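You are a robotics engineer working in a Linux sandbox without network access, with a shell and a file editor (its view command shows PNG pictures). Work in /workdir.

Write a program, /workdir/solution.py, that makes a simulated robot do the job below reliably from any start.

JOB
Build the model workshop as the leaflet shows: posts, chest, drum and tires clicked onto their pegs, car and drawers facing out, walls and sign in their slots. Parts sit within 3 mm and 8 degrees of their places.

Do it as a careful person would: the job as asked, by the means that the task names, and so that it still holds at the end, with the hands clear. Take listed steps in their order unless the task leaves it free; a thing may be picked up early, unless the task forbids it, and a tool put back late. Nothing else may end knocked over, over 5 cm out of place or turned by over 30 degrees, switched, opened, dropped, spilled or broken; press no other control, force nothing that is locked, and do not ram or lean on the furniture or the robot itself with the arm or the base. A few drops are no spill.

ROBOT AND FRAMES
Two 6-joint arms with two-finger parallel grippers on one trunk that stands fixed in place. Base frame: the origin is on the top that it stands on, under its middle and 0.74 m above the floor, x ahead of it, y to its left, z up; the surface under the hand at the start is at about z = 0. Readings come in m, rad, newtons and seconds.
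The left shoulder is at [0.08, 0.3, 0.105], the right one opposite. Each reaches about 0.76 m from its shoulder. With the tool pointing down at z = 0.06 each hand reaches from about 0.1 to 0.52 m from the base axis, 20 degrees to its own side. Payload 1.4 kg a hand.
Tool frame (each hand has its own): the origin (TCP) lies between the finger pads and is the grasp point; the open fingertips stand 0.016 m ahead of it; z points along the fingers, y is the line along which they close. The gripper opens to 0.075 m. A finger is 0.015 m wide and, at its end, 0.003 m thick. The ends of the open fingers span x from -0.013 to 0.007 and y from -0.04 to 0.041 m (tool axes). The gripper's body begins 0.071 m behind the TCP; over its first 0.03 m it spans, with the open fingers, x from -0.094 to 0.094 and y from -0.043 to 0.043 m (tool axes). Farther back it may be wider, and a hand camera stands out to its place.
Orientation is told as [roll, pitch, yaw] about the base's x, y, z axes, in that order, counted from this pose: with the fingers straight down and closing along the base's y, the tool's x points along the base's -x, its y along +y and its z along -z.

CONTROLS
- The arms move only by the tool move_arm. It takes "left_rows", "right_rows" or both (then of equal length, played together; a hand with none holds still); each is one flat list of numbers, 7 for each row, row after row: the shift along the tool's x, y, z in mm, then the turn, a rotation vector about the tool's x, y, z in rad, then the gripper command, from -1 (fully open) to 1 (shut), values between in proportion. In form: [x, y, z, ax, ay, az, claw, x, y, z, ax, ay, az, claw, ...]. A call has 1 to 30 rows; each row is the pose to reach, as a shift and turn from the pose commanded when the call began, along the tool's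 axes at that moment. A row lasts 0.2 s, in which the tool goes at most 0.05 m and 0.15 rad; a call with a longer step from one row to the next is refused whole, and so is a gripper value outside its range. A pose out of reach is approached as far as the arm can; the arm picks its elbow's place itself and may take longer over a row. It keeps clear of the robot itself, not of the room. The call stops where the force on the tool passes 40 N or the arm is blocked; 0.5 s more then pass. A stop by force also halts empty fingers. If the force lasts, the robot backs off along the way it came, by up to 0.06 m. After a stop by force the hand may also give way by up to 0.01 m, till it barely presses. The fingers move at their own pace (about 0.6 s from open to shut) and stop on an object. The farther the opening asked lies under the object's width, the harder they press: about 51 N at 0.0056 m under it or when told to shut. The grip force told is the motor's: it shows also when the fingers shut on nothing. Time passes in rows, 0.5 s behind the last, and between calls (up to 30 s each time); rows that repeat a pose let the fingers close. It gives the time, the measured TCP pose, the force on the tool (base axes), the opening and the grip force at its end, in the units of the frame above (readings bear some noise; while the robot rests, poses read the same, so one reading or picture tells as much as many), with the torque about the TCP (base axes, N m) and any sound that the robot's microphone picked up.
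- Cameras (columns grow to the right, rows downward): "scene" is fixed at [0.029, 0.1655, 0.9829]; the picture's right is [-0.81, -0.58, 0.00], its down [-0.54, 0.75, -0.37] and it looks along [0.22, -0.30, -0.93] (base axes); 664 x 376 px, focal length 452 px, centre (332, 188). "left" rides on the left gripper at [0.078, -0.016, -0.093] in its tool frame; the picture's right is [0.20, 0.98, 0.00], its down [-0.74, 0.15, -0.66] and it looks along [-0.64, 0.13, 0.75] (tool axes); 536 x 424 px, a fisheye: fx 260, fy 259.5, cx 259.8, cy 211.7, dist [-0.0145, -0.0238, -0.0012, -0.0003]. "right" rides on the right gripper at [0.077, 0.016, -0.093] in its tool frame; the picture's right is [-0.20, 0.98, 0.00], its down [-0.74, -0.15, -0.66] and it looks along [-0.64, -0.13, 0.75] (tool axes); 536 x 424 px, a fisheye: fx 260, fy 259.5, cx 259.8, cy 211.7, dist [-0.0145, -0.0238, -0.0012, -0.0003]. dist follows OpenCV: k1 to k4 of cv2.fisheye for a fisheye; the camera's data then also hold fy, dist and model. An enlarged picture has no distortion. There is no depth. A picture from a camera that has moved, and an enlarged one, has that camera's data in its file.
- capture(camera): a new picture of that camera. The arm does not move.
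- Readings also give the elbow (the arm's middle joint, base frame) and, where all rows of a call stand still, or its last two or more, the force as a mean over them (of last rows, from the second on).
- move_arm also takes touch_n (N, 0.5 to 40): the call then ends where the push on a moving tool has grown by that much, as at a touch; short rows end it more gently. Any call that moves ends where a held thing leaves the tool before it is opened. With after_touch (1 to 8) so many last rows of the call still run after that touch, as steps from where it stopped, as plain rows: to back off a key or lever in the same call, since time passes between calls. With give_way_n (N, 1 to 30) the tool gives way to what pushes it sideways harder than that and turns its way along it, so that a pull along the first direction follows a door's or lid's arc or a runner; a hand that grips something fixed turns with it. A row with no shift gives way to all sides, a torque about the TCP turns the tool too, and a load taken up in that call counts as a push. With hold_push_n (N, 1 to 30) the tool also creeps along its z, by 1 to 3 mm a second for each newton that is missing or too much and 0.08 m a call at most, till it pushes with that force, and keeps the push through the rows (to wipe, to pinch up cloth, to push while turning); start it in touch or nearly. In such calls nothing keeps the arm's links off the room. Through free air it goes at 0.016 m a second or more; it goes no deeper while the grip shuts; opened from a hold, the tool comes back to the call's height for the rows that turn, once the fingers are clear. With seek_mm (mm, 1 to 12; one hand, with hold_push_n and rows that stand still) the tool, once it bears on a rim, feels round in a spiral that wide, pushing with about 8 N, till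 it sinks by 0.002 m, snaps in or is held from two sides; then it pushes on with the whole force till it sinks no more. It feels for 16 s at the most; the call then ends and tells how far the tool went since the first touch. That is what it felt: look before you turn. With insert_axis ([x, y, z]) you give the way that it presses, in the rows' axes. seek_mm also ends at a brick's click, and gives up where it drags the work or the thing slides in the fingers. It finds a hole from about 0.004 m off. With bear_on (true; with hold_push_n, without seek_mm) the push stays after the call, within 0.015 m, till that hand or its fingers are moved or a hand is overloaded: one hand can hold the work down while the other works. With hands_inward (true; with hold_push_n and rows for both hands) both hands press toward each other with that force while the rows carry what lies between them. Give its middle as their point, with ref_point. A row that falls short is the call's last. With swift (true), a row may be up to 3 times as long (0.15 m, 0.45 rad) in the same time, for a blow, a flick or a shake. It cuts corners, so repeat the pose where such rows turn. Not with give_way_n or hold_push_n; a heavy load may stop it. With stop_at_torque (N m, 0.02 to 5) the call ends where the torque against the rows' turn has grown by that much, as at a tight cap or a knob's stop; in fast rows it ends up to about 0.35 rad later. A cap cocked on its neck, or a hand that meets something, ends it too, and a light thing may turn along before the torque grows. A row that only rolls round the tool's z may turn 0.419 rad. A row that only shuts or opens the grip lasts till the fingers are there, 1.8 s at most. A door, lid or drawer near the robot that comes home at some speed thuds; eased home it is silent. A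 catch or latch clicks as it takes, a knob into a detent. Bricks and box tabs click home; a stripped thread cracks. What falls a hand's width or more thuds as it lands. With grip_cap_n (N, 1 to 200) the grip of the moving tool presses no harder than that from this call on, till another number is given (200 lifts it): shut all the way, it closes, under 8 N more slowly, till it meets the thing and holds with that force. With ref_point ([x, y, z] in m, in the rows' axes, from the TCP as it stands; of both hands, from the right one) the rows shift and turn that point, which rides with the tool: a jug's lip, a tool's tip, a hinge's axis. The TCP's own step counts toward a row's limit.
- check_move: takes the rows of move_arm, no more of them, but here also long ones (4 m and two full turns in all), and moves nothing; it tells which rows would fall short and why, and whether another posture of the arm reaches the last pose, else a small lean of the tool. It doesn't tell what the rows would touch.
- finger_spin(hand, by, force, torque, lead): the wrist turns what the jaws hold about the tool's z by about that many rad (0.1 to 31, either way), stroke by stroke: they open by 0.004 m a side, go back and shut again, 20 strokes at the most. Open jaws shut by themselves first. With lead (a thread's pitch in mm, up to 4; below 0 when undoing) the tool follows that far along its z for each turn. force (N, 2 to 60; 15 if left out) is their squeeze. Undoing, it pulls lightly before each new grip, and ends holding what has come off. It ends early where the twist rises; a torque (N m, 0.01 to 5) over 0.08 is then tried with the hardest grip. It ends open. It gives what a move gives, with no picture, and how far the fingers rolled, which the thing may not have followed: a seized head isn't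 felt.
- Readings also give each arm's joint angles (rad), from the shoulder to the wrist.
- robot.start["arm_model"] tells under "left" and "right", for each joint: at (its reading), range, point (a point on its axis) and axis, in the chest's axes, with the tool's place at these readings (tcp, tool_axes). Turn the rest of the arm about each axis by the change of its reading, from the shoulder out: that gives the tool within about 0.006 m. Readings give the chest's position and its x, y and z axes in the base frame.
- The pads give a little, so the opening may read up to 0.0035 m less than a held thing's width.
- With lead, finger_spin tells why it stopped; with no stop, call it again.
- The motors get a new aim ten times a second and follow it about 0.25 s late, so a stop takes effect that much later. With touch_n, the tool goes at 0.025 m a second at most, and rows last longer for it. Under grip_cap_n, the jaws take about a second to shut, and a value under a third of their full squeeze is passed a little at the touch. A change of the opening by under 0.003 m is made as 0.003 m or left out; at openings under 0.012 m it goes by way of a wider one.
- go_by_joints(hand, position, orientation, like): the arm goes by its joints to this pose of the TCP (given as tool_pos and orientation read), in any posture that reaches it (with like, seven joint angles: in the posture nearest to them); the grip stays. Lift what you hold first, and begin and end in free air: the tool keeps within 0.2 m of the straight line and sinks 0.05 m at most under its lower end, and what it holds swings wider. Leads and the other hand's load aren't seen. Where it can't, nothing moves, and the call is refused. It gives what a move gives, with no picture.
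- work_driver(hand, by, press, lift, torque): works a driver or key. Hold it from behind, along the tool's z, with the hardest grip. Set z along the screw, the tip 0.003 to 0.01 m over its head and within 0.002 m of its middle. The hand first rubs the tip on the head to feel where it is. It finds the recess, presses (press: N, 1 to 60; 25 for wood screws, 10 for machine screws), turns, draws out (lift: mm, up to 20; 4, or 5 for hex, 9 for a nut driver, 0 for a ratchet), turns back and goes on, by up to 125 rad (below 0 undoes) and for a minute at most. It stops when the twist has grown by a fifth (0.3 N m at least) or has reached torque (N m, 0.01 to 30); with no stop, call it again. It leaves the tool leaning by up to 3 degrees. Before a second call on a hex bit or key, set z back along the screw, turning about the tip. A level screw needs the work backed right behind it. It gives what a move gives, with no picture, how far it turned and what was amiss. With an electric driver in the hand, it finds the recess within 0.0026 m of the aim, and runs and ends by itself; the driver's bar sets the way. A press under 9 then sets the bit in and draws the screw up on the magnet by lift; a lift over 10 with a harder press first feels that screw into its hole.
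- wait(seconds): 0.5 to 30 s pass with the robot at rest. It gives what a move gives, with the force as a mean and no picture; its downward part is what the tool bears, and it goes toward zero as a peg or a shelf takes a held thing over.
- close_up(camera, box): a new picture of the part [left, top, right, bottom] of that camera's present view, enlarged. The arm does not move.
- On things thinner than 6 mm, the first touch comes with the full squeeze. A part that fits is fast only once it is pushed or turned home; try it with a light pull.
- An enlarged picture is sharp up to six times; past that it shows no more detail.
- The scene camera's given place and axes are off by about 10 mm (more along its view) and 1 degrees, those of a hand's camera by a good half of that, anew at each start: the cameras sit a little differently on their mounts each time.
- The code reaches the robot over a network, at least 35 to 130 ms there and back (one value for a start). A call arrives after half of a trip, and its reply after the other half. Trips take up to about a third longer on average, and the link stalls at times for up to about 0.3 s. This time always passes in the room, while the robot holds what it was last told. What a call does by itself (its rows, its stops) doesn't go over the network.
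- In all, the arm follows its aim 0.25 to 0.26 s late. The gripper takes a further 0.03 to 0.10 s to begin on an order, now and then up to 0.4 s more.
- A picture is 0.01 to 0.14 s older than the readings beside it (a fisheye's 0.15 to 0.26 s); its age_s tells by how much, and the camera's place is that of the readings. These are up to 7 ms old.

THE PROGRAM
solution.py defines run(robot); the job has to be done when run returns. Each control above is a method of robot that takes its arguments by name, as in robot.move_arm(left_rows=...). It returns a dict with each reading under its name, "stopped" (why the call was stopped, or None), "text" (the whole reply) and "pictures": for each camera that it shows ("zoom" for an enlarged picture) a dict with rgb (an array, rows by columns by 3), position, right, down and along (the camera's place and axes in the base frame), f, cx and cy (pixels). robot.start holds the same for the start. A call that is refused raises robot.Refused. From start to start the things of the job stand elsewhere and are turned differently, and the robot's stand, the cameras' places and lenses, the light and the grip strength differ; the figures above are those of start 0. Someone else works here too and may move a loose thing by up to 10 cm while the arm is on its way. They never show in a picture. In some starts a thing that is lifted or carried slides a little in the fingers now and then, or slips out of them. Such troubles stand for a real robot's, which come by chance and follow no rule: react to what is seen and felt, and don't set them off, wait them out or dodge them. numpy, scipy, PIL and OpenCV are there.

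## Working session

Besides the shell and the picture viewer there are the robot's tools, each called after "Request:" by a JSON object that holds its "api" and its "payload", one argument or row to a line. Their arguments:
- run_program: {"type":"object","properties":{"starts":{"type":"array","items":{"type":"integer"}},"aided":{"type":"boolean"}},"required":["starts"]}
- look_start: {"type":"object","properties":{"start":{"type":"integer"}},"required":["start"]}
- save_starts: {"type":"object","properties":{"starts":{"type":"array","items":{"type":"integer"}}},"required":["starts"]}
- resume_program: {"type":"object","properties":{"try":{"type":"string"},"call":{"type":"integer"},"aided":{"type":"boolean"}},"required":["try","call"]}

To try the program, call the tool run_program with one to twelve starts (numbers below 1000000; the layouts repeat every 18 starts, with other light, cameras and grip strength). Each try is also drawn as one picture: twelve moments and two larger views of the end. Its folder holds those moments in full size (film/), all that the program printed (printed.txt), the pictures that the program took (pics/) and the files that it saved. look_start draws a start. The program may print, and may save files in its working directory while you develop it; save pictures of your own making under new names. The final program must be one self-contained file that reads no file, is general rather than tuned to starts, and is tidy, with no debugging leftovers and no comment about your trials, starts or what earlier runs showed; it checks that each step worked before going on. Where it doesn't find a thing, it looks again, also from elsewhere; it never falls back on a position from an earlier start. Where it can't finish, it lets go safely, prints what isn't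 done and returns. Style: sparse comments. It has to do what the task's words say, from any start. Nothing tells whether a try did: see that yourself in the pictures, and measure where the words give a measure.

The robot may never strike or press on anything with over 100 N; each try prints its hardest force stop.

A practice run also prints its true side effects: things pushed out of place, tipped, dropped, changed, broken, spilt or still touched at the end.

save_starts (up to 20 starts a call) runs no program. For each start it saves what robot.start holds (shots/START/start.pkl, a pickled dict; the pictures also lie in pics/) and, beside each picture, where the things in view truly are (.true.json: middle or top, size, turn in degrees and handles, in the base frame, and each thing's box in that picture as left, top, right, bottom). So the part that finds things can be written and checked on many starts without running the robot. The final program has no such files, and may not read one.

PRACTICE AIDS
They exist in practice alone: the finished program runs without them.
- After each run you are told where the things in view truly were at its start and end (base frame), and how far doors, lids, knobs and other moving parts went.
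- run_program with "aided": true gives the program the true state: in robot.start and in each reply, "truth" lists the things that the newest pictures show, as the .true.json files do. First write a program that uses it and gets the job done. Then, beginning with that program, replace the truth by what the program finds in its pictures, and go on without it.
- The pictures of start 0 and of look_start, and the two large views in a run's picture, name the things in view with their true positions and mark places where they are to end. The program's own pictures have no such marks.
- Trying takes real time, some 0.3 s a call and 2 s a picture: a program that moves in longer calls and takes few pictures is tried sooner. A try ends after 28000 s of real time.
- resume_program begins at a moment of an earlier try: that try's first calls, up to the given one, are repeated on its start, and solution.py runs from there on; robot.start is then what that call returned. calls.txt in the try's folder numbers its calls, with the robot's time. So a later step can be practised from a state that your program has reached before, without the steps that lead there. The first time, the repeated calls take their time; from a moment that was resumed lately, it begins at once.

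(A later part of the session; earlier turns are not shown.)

```bash
cd /workdir && cat src/k_job.py src/j_hands.py
```

```text
# ---------------------------------------------------------------- the job

NEEDS = {DECK: POST, CAR: DECK, SIGN: SIDE_WALL}


class Job(Worker):
    def guarded(self, action, *arguments):
        try:
            return action(*arguments)
        except (Trouble, self.robot.Refused) as trouble:
            LOG("TROUBLE", trouble)
            print(trouble)

    def take_stock(self):
        for arm in self.arms:
            arm.follow([arm.q, arm.q - [0, 0.25, 0, 0, 0, 0]])
        for arm in self.arms:
            self.calibrate(arm, 7)
        LOG("misfit", round(self.calibration.misfit), self.calibration.moves)
        self.slab = Thing(SLAB, self.calibration.slab, False)
        views = self.survey(SURVEY)
        if not any(self.find_rack(self.survey(SURVEY[:3], slant) if slant else views[:3]) for slant in (0, 0.2, 0.3)):
            raise Trouble("the walls were not found")
        racked = [Thing(kind, self.rack @ slot) for kind, slot in zip((LONG_WALL, SIDE_WALL, SIDE_WALL, SIGN), RACK_SLOTS)]
        self.things = [self.slab] + racked + [Thing(kind) for kind in (DECK, CAR, CHEST, DRUM, POST, POST, TIRES)]
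        for thing in self.things[1:]:
            for wall in racked[:3]:
                wall.astray = wall is thing
            self.guarded(self.find, thing, views)
        for arm in self.arms:
            self.guarded(self.sight_fingers, arm)
            self.guarded(self.watch_slab, arm, self.slab.middle)
            self.guarded(self.regain)
        return True

    def withdraw(self, arm):
        """Leaves tight quarters, straight up or back along the fingers."""
        if arm.gaps(arm.q[None], load=arm.load(), blocks=self.scenery(arm.held))[0] > (12 if arm.held else 8) * MM:
            return
        steps = np.arange(1, 9) * 5 * MM
        ways = [[lifted(arm.T, h) for h in steps], [arm.T @ shift(0, 0, -h) for h in steps]][:1 if arm.held else 2]
        ways = [Q[arm.room(Q) > 0] for Q in arm.inverse(np.array(ways))]
        ways = [Q for Q in ways if len(Q)]
        if ways:
            arm.slide(arm.forward(max(ways, key=lambda Q: arm.gaps(Q, blocks=self.scenery(arm.held)).sum())[-1]), 0.008)

    def regain(self):
        """Frees the hands and looks for what has gone astray."""
        for arm in sorted(self.arms, key=lambda a: a.held is not None):
            self.withdraw(arm)
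        if self.slab.astray:
            self.find_slab()
        for thing in [t for t in self.things if t.astray]:
            self.find(thing)

    def plan(self, thing, seat, *without):
        return Planner(self, thing, self.slab.T @ seat, self.scenery(thing, *without)).next_move()

    def coming(self, seat):
        """Where the parts of the steps before this seat's will stand."""
        before = itertools.takewhile(lambda step: step[1] is not seat, STEPS)
        return [b for kind, place in before for b in Thing(kind, self.slab.T @ place).blocks()]

    def plan_aside(self, thing, seat, keep_free=()):
        now = self.scenery(thing)
        return Planner(self, thing, self.slab.T @ seat, now + self.coming(seat) + list(keep_free)).next_move(now)

    def bring(self, thing, seat, keep_free=None):
        """Brings the part to its seat or, given room to keep free, out of the way."""
        upset = False
        for _ in range(14):
            try:
                if upset:
                    self.regain()
                if thing not in self.things or thing.mishaps > 15:
                    break
                move = self.plan(thing, seat) if keep_free is None else self.plan_aside(thing, seat, keep_free)
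                if move is None:
                    LOG("==== no plan", thing.kind.name)
                    break
                LOG("====", thing.kind.name, move.arm.hand, move.end, round(move.cost, 1), move.index, move.release, "tilt", round(np.arccos(-(move.goal @ thing.kind.grasps[move.release])[2, 2]) / DEG))
                if move.arm.held is None:
                    self.take(thing, move)
                {"seat": self.insert, "spot": self.set_down, "hand": self.hand_over}[move.end](thing, move)
                if keep_free is not None:
                    return True
                if move.end == "seat" and self.confirm(thing, seat, move.arm):
                    return True
                upset = False
            except (Trouble, self.robot.Refused) as trouble:
                LOG("TROUBLE", trouble)
                print(trouble)
                thing.mishaps, upset = thing.mishaps + 1, True
        self.empty_hands()
        return False

    def empty_hands(self):
        """Puts down what is still held: at a free spot, or else right below."""
        for arm in self.arms:
            try:
                if arm.held:
                    self.withdraw(arm)
                    move = self.plan_aside(arm.held, self.open_seat(arm.held.kind))
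                    if move:
                        self.set_down(arm.held, move)
            except Trouble as trouble:
                print(trouble)
            if arm.held:
                low = apply(arm.held.T, arm.held.kind.shape.points)[:, 2].min()
                arm.slide(lifted(arm.T, self.level(arm.held.middle) - low), 0.005, touch_n=8)
                arm.held.astray = True
                self.let_go(arm, 0.03)
            self.withdraw(arm)

    def loose(self, kind=None):
        return [t for t in self.things[1:] if t.seat is None and kind in (None, t.kind)]

    def open_steps(self):
        return [(kind, seat) for kind, seat in STEPS if not any(t.seat is seat for t in self.things)]

    def open_seat(self, kind):
        return next(seat for other, seat in self.open_steps() if other is kind)

    def clear_around(self, thing, seat):
        """Moves aside a loose part that keeps the hand from this one."""
        for other in sorted(self.loose(), key=lambda t: norm(t.middle - thing.middle))[1:4]:
            if other.kind not in WALLS and self.plan(thing, seat, other):
                if self.bring(other, self.open_seat(other.kind), [Block(60, 60, (0, 6), shift(*thing.middle[:2], 0))]):
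                    return True
        return False

    def keep_in_reach(self):
        """Moves the loose parts that the model would cut off before their turn."""
        for thing in [t for t in self.loose() if t.kind not in WALLS]:
            seat = self.open_seat(thing.kind)
            later = self.scenery(*self.loose()) + self.coming(seat)
            if not Planner(self, thing, self.slab.T @ seat, later).next_move():
                self.bring(thing, seat, [])

    def try_step(self, kind, seat):
        """One go at a step; tells whether there is no use in another."""
        self.regain()
        moves = [(self.plan(thing, seat), thing) for thing in self.loose(kind)]
        if any(move for move, _ in moves):
            return self.bring(min(moves, key=lambda m: m[0].cost if m[0] else np.inf)[1], seat)
        LOG("==== stuck", kind.name)
        return not any(self.clear_around(thing, seat) for thing in self.loose(kind))

    def do_step(self, kind, seat):
        if not self.loose(kind):
            self.things.append(Thing(kind))
        for _ in range(3):
            if self.guarded(self.try_step, kind, seat):
                break

    def review(self, redo):
        """Looks over the parts that are not clicked fast; those of the given kinds are put back if they have moved."""
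        for thing in [t for t in self.things if t.seat is not None and t.kind in (CAR, *PLATES)]:
            seat = thing.seat
            self.guarded(self.regain)
            self.guarded(self.confirm, thing, seat)
            if thing.seat is None and thing.kind in redo:
                self.do_step(thing.kind, seat)

    def build(self):
        for kind, seat in self.open_steps():
            if kind in (LONG_WALL, SIGN):
                self.review((CAR, *WALLS))
            if kind in (DECK, LONG_WALL):
                self.guarded(self.keep_in_reach)
            if all(other is not NEEDS.get(kind) for other, _ in self.open_steps()):
                self.do_step(kind, seat)
        self.review([SIGN])

    def finish(self):
        """Has another go at the steps that were left open."""
        if self.open_steps():
            self.build()

    def leave(self):
        if self.rack is not None:
            self.empty_hands()
        for arm in self.arms:
            self.park(arm)


def run(robot):
    job = Job(robot)
    if job.guarded(job.take_stock):
        job.guarded(job.build)
        job.guarded(job.finish)
    job.guarded(job.leave)
    left = [kind.name for kind, _ in job.open_steps()]
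    print("not done: " + ", ".join(left) if left else "the workshop is built")


# ---------------------------------------------------------------- handling the parts

def flush(local):
    """A plate's pose in the tool's frame, laid flat between the pads."""
    local = pose(swing(local[:3, 1], EY * local[1, 1])) @ local
    return shift(0, -local[1, 3], 0) @ local


def by_faces(arm):
    """Whether the arm holds a plate by its faces."""
    return arm.held.kind.widths[arm.index[0]] < 6 * MM


class Worker(Finder):
    def look_at(self, arm, thing):
        """Fits a part that stands free, from where the arm is."""
        view = self.zoom(arm, thing.middle, thing.kind.shape.radius + 6 * MM)
        if thing.kind in WALLS:
            found = self.fit_wall(thing.kind, thing.T, view, thing, 2)
        elif thing.kind is SIGN or thing.parent is self.slab:
            found = self.refit(thing.kind, thing.T, spread((3, 3, 2), 1.5 if thing.kind is SIGN else 3), view, thing)
        else:
            found = self.fit_resting(thing.kind, thing.T, view, thing)
            if thing.kind is CHEST and drawers(view, found.T, self.screens(view, thing)) < -70:
                found.T = found.T @ turn(EZ * np.pi)
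        SHOW(view, found, "look " + thing.kind.name, dd(delta(thing.T, found.T)))
        return found

    def above(self, T, opening, level):
        """The tool's pose, raised till the fingertips clear the level."""
        low = apply(T, hand_balls("right", opening)[:2 * len(FINGER), :3])[:, 2].min()
        return lifted(T, max(level + 2 * MM - low, 0))

    def roomy(self, arm, T, thing, snug):
        """The widest opening for which there is room at this pose."""
        q, blocks = arm.inverse(T)[None], self.scenery(thing)
        wide = [w for w in np.minimum([snug + 0.02, snug + 0.008], OPEN) if arm.gaps(q, w, blocks=blocks)[0] > 5 * MM]
        return max(wide, default=snug)

    def shut(self, arm, thing, index):
        kind, grasp = thing.kind, thing.kind.grasps[index]
        off = inv(arm.T) @ thing.T @ grasp
        arm.grip(0, 5, grip_cap_n=25 if kind is TIRES else 200)
        LOG("shut", round(arm.width / MM, 1), dd(delta(np.eye(4), off)))
        if not (-9.5 if kind is TIRES else -3) * MM < arm.width - kind.widths[index[0]] < 3 * MM:
            thing.shun(index, 1)
            arm.grip(min(max(arm.width, kind.widths[index[0]]) + 2 * CLEAR, OPEN))
            thing.astray = thing.parent not in self.arms
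            raise Trouble(f"the grip on the {kind.name} is amiss")
        arm.held, arm.index, thing.parent, thing.share, thing.suspect = thing, index, arm, 1, False
        thing.local = pose(about(1, rotvec(off)[1]), off[:3, 3] * [1, 0, 1]) @ inv(grasp)

    def take(self, thing, move):
        arm, kind = move.arm, thing.kind
        grasp, snug = kind.grasps[move.index], kind.widths[move.index[0]] + 2 * CLEAR
        thing.put(move.start, thing.parent)
        rise = rise_of(kind, thing.T)
        hover = drawn_up(thing.T @ grasp, rise)
        self.park(self.other(arm))
        arm.opening = self.roomy(arm, hover, thing, snug)
        arm.travel(arm.inverse(hover))
        found = self.look_at(arm, thing)
        if found.share < 0.4:
            thing.shun(move.index, 0.5)
            self.lose(thing)
        thing.put(found.T, thing.parent)
        if np.greater(apart(kind, move.start, found.T), (7 * MM, 0.5)).any():
            raise Trouble(f"the {kind.name} has shifted")
        self.watch_slab(arm, thing.middle)
        T = self.above(thing.T @ grasp, snug, self.level(thing.middle, kind))
        arm.opening = snug
        arm.slide(drawn_up(T, 0.8 * rise), rest=2)
        arm.settle(drawn_up(T, 0.8 * rise), tolerance=2 * MM, tries=2)
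        stopped = arm.slide(drawn_up(T, 2 * MM), 0.008, touch_n=20)["stopped"]
        if not stopped:
            arm.settle(T)
        if stopped or arm.T[2, 3] - T[2, 3] > 4 * MM:
            thing.shun(move.index, 1)
            self.distrust(T[:3, 3])
            raise Trouble(f"the hand does not get down to the {kind.name}")
        self.shut(arm, thing, move.index)
        arm.slide(lifted(arm.T, rise), 0.008)

    def fit_held(self, arm, drops, turns, mm, deg):
        """Fits the held part, supposing that it has slid down or turned in the fingers by these amounts."""
        thing, kind = arm.held, arm.held.kind
        play, points = 0.3 if by_faces(arm) else 1, kind.shape.points
        points = apply(thing.T, points + unit(points - kind.shape.centre) * 4 * mm * MM)
        view, fits = arm.view(np.vstack([points, points - 0.7 * max(drops) * MM * EZ])), []
        for drop, angle in itertools.product(drops, turns):
            T = lifted(arm.T @ turn(EY * angle * DEG) @ thing.local, -drop * MM)
            T = shift(*(arm.T[:3, 1] * arm.T[2, 1] * drop * MM)) @ T
            cov = about_point(spread((mm, 0.5 * play, mm), (play, deg, play)), T, arm.T[:3, 3], arm.T[:3, :3])
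            found = self.refit(kind, T, cov, view, thing, 1.5 + mm)
            off = delta(thing.T, found.T)
            fits.append((found.evidence - 5 * np.log1p(off @ inv(cov) @ off / 5), found))
        found = max(fits, key=lambda f: f[0])[1]
        SHOW(view, found, "gauge " + kind.name, dd(delta(np.eye(4), inv(arm.T) @ found.T @ inv(thing.local))), len(fits))
        return found

    def gauge(self, arm):
        """Measures how the part sits in the fingers; the search widens if it fits worse than before."""
        thing, kind, found = arm.held, arm.held.kind, Fit(None)
        drops = (0, 7, 14, 21, 28) if kind in WALLS else (0, 7)
        if by_faces(arm):
            thing.local = flush(thing.local)
        if thing.share < 1:
            found = self.fit_held(arm, [0], [0], 1.5, 4)
        if found.share < max(thing.share - 0.08, 0.5):
            found = self.fit_held(arm, drops, (0, -5, 5) if kind in PLATES else [0], 2, 4)
        if found.share < 0.5:
            found = self.fit_held(arm, drops[::2], (0, -12, 12, -24, 24), 4, 12)
        if found.share < 0.4:
            return
        thing.put(found.T, arm)
        thing.share = found.share
        if by_faces(arm):
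            # Its face is seen edge-on, so its lean is known better from the pads.
            top = shift(0, 0, kind.shape.hi[2])
            thing.local = thing.local @ top @ turn(EX * thing.local[1, 2] / thing.local[1, 1]) @ inv(top)
        i = arm.index[0]
        likeness = (kind.grasps[i, :, :3, :3] * thing.local[:3, :3].T).sum((1, 2))
        arm.index = i, (likeness - kind.costs[i]).argmax()

    def witness(self, arm, target):
        """Measures the held part against the slab with the other hand's camera."""
        thing, other = arm.held, self.other(arm)
        view = other.view(np.vstack([apply(thing.T, thing.kind.shape.points), target + ring(0.07, 0)]))
        slab = self.fit_slab(view)
        if slab.share < 0.6 or slab.count < 90:
            return False
        view.T = self.slab.T @ inv(slab.T) @ view.T
        mm, deg = ((2.5, 0.6, 2.5), (0.7, 2, 0.7)) if thing.kind in PLATES else ((0.8, 0.4, 0.8), 1.5)
        cov = about_point(spread(mm, deg), thing.T, arm.T[:3, 3], arm.T[:3, :3])
        found = self.refit(thing.kind, thing.T, cov, view, thing, 3)
        SHOW(view, found, "witness " + thing.kind.name, dd(delta(np.eye(4), inv(thing.T) @ found.T)))
        if found.share > 0.45:
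            off = delta(np.eye(4), inv(thing.T) @ found.T) * ([1, 0, 1, 0, 1, 0] if thing.kind in PLATES else 1)
            thing.local = thing.local @ nudge(np.eye(4), off)
        return found.share > 0.45

    def post_witness(self, arm, target):
        """Brings the other camera to where it sees the held part from the side."""
        thing, other = arm.held, self.other(arm)
        own = unit((arm.T @ arm.mount)[:3, 3] - target)
        telling = thing.T[:3, 1] if thing.kind in PLATES else unit(np.cross(own, EZ))

        def cost(E, Q):
            d = unit(E[:, :3, 3] - target)
            fresh = 3 * (other.effort(Q) < 0.25) + 0.05 * other.effort(Q)
            return 3 * np.abs(d[:, 2] - 0.68) - 1.5 * np.abs(d @ telling) + 4 * norm(E[:, :3, 3] - target) + fresh
        other.opening = OPEN
        for along in (0, 0.5, -0.5, 0.9, -0.9):
            place = target + along * thing.kind.feet[0, 0] * thing.T[:3, 0]
            if other.reach_any(other.vantages(place, (0.15, 0.32), cost, 3, 0.028, thing)):
                return True
        return False

    def let_go(self, arm, rise, parent=None):
        thing, T = arm.held, arm.T
        thing.put(thing.T, parent)
        arm.held = None
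        arm.grip(self.roomy(arm, T, thing, thing.kind.widths[arm.index[0]] + 2 * CLEAR))
        LOG("opened", dd(delta(T, arm.T)), arm.force)
        arm.slide(lifted(T, rise), 0.008)

    def set_down(self, thing, move):
        arm, kind = move.arm, thing.kind
        slant = inv(kind.grasps[move.index]) @ kind.grasps[move.release]
        rise = rise_of(kind, move.goal)
        self.park(self.other(arm))
        arm.travel(arm.inverse(lifted(move.goal @ inv(thing.local) @ slant, rise)))
        self.gauge(arm)
        T, level = move.goal @ inv(thing.local) @ slant, self.level(move.goal[:3, 3], kind)
        T = lifted(T, level - apply(T @ thing.local, kind.shape.points)[:, 2].min())
        T = self.above(T, arm.width + 2 * CLEAR, level)
        self.watch_slab(arm, T[:3, 3])
        self.approach(arm, lifted(T, 0.016))
        arm.settle(lifted(T, 0.016), tolerance=(0.7 if kind in WALLS else 2) * MM)
        arm.slide(lifted(T, 0.012 if kind in WALLS else MM), 0.002, 2, touch_n=7)
        arm.press(*((5, 16) if kind in WALLS else (3, 5)))
        self.rub(arm, lambda: kind not in WALLS or arm.T[2, 3] - T[2, 3] < 3.5 * MM)
        LOG("down", dd(delta(T, arm.T)), arm.force)
        if arm.T[2, 3] - T[2, 3] > 6.5 * MM:
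            arm.slide(lifted(T, rise), 0.008)
            self.distrust(T[:3, 3])
            raise Trouble(f"the {kind.name} does not come down where it should")
        self.let_go(arm, rise)
        thing.put(move.goal)
        found = self.look_at(arm, thing)
        if found.share < 0.5 or thing.suspect:
            self.lose(thing, "may not stand as it was put")
        thing.put(found.T)

    def rub(self, arm, entered):
        """Rubs a wall to and fro over its slot, or a part round and round on its pegs, unless it has entered."""
        phase = np.linspace(0, np.pi, 29)[:, None]
        paths = [np.sin(4 * phase) * way for way in (4.5 * EY, 6 * EX)]
        if arm.held.kind not in WALLS:
            paths = [3.5 * np.sin(phase) * (np.sin(6 * phase) * EX + np.cos(6 * phase) * EY)]
        for path in paths:
            if not entered():
                arm.press(3, sways=path @ arm.held.T[:3, :3].T * MM)
                LOG("rubbed")

    def approach(self, arm, T):
        """Takes the held part straight to the pose, unless it has slid so far that the hand no longer fits there."""
        q = arm.inverse(T)
        if arm.room(q) < 0 or arm.gaps(q[None], arm.width)[0] < -MM:
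            raise Trouble(f"the {arm.held.kind.name} sits badly in the fingers")
        arm.slide(T, 0.006)

    def hand_over(self, thing, move):
        giver, taker, kind = move.arm, self.other(move.arm), thing.kind
        grasp = kind.grasps[move.release]
        self.park(taker)
        giver.travel(giver.inverse(move.goal @ inv(thing.local)))
        self.gauge(giver)
        taker.opening = kind.widths[move.release[0]] + 0.025
        taker.travel(taker.inverse(thing.T @ grasp @ BACK_OFF))
        for back, mm in ((0.025, 5), (0.005, 2)):
            view = taker.view(apply(thing.T, kind.shape.points))
            cov = about_point(spread(mm, mm / 4), thing.T, (thing.T @ grasp)[:3, 3])
            found = self.refit(kind, thing.T, cov, view, thing, mm)
            SHOW(view, found, "meet", dd(delta(thing.T @ grasp, found.T @ grasp)))
            if found.share > 0.45:
                thing.put(found.T, giver)
            taker.slide(thing.T @ grasp @ shift(0, 0, -back), 0.008)
        taker.settle(thing.T @ grasp)
        self.shut(taker, thing, move.release)
        LOG("both", giver.force, taker.force)
        giver.held = None
        giver.grip(giver.width + 0.02)
        giver.slide(giver.T @ BACK_OFF)

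    def aim(self, thing, seat, height, aside=0.0):
        return self.slab.T @ shift(0, -aside, height) @ seat @ inv(thing.local)

    def miss(self, thing, seat):
        """How far the part's feet are beside the seat and above it, and how much it is askew."""
        off = inv(self.slab.T @ seat) @ thing.T
        feet = apply(off, thing.kind.feet) - thing.kind.feet
        LOG("   miss", (feet / MM).round(2).ravel(), (rotvec(off) / DEG).round(2), getattr(thing.parent, "force", ""))
        height = feet[:, 2].mean() if thing.kind is SIGN else feet[:, 2].max()
        return norm(feet[:, :2]).max(), height, norm(rotvec(off)[:3 if thing.kind.order else 2])

    def measure(self, arm, seat, witnessed):
        target = apply(self.slab.T, seat[:3, 3])
        self.gauge(arm)
        if not self.check_slab(arm, None if arm.held.kind in PLATES else target):
            self.lose(self.slab)
        return witnessed and self.witness(arm, target)

    def line_up(self, arm, seat, wary):
        """Brings the held part just over its seat; if wary, the other camera watches too."""
        thing, kind, witnessed = arm.held, arm.held.kind, False
        for k in range(6):
            if wary and not witnessed and k in (1, 2):
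                witnessed = self.watching or self.post_witness(arm, apply(self.slab.T, seat[:3, 3]) + 0.02 * EZ)
            witnessed = self.measure(arm, seat, witnessed)
            self.watching = witnessed if k else self.watching
            if self.miss(thing, seat)[0] < (0.4 + 0.1 * k) * MM * (2 if kind in (CAR, SIGN) else 1) and k > 1:
                break
            T = self.aim(thing, seat, kind.sink + (1.5 if k else 4) * MM, 4 * MM * (kind is SIDE_WALL and not k))
            self.approach(arm, T)
            arm.settle(T, apply(thing.local, kind.feet), (0.45 if k else 1.2) * MM, 8)

    def lower(self, arm, seat, feel):
        """Bears down lightly, feeling for the opening if need be, and tells whether the part has entered it."""
        thing, kind = arm.held, arm.held.kind

        def entered(depth):
            return self.clicked or self.miss(thing, seat)[1] < kind.sink - depth * MM
        arm.press(3 if kind is CAR else 5, 12)
        LOG("light")
        self.rub(arm, lambda: kind in (CAR, SIGN) or entered(6 if kind in WALLS else 4))
        if feel and kind not in (CAR, SIGN) and not entered(5):
            arm.press(8, seek_mm=6)
            LOG("sought")
        return entered(4)

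    def ease(self, arm, seat):
        """Takes the strain out of a part that has entered its seat, and tells whether it is all the way down."""
        thing, kind = arm.held, arm.held.kind
        for k in range(3):
            if k or kind not in (CAR, SIGN):
                T = self.aim(thing, seat, (1.5 if kind is CAR else 0.3) * MM)
                if kind is SIGN:
                    T = shift(*(self.slab.T @ seat - thing.T)[:2, 3], MM) @ arm.T
                arm.slide(T, 0.003)
                arm.settle(T, tries=2)
            self.measure(arm, seat, self.watching)
            LOG("eased")
            beside, height, askew = self.miss(thing, seat)
            if self.clicked or (np.array([beside, height, askew]) < kind.slack).all():
                return True
            if height > kind.sink - 3 * MM or beside > 4 * MM:
                break
        return False

    def sink(self, arm, seat, feel):
        """Lowers the part into its seat and tells whether it went home."""
        self.clicked = False
        if not (self.lower(arm, seat, feel) and (self.clicked or self.ease(arm, seat))):
            return False
        if arm.held.kind not in PEGGED:
            return True
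        for force in (14, 22, 30, 30):
            arm.press(force)
            LOG("pushed", force, self.clicked, arm.force)
            if self.clicked:
                break
        arm.press(2)
        return self.clicked

    def insert(self, thing, move):
        arm, kind = move.arm, thing.kind
        seat, self.watching = inv(self.slab.T) @ move.goal, False
        self.park(self.other(arm))
        arm.travel(arm.inverse(self.aim(thing, seat, rise_of(kind, move.goal), 8 * MM * (kind is SIDE_WALL))))
        for attempt in range(6):
            self.line_up(arm, seat, attempt in (2, 3, 4))
            if self.sink(arm, seat, attempt % 2 and (attempt > 1 or kind not in WALLS)):
                LOG("HOME", kind.name, attempt)
                self.park(self.other(arm))
                return self.let_go(arm, kind.rise + 5 * MM, self.slab)
            LOG("MISSED", kind.name, attempt)
            lowest = (apply(thing.T, kind.feet) - apply(self.slab.T @ seat, kind.feet))[:, 2].min()
            arm.slide(lifted(arm.T, kind.sink + 5 * MM - lowest), 0.006)
        thing.shun(arm.index, 2)
        thing.mishaps, thing.suspect = thing.mishaps + 4, True
        raise Trouble(f"the {kind.name} does not go into its place")

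    def inspect(self, thing, seat, arm):
        """Tells whether a part that was let go sits in its seat; in doubt, it is looked at from other sides."""
        kind, seen, best = thing.kind, [], Fit(None)

        def cost(d):
            return 4 * np.abs(d[:, 2] - 0.85) + 0.5 * d @ self.slab.T[:3, 1] - (cdist(d, seen).min(1) if seen else 0)
        for k in range(4):
            if k or arm is None:
                arm = self.visit(thing.middle, (0.18, 0.28), cost, arm, thing)
            if arm is None:
                break
            seen.append(unit((arm.T @ arm.mount)[:3, 3] - thing.middle))
            if not self.check_slab(arm):
                continue
            found = self.look_at(arm, thing)
            distance, angle = apart(kind, found.T, self.slab.T @ seat)
            LOG("inspected", kind.name, round(distance / MM, 1), round(angle / DEG, 1))
            if found.share > 0.45 - 0.05 * k and distance < (2.1 + 0.2 * k) * MM and angle < (2.5 if kind in WALLS else 4) * DEG:
                return True
            if found.evidence > best.evidence:
                best, local = found, inv(self.slab.T) @ found.T
        if best.share < 0.45:
            self.lose(self.slab if best.T is None else thing)
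        thing.local = local
        return False

    def straighten(self, thing, seat):
        """Sets a wall that leans in its slot upright, with a light pinch; returns the arm that did it."""
        kind, blocks = thing.kind, self.scenery(thing)
        costs = np.array([grasp_costs(arm, kind, (self.slab.T @ seat)[None], blocks)[0] for arm in self.arms])
        a, i, j = np.unravel_index(costs.argmin(), costs.shape)
        if costs[a, i, j] == np.inf:
            raise Trouble(f"the {kind.name} leans and is out of reach")
        arm, pinch = self.arms[a], seat @ kind.grasps[i, j]
        self.park(self.other(arm))
        arm.opening = 0.028
        arm.travel(arm.inverse(lifted(self.slab.T @ pinch, kind.rise)))
        self.check_slab(arm)
        arm.slide(self.slab.T @ pinch, 0.008)
        arm.settle(self.slab.T @ pinch)
        arm.grip(0, 7, grip_cap_n=10)
        LOG("straightened", kind.name, arm.width, arm.force)
        arm.grip(0.02)
        arm.slide(lifted(arm.T, kind.rise), 0.008)
        thing.put(self.slab.T @ seat, self.slab)
        return arm

    def confirm(self, thing, seat, arm=None):
        """Counts a part as built in if it clicked or is seen in its seat."""
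        for _ in range(3):
            if thing.kind in PEGGED or self.inspect(thing, seat, arm):
                thing.put(self.slab.T @ seat, self.slab)
                thing.seat = seat
                return True
            if thing.kind not in WALLS or norm(thing.local[:3, 3] - seat[:3, 3]) > 3.5 * MM:
                break
            arm = self.straighten(thing, seat)
        thing.seat = None
        return False
```

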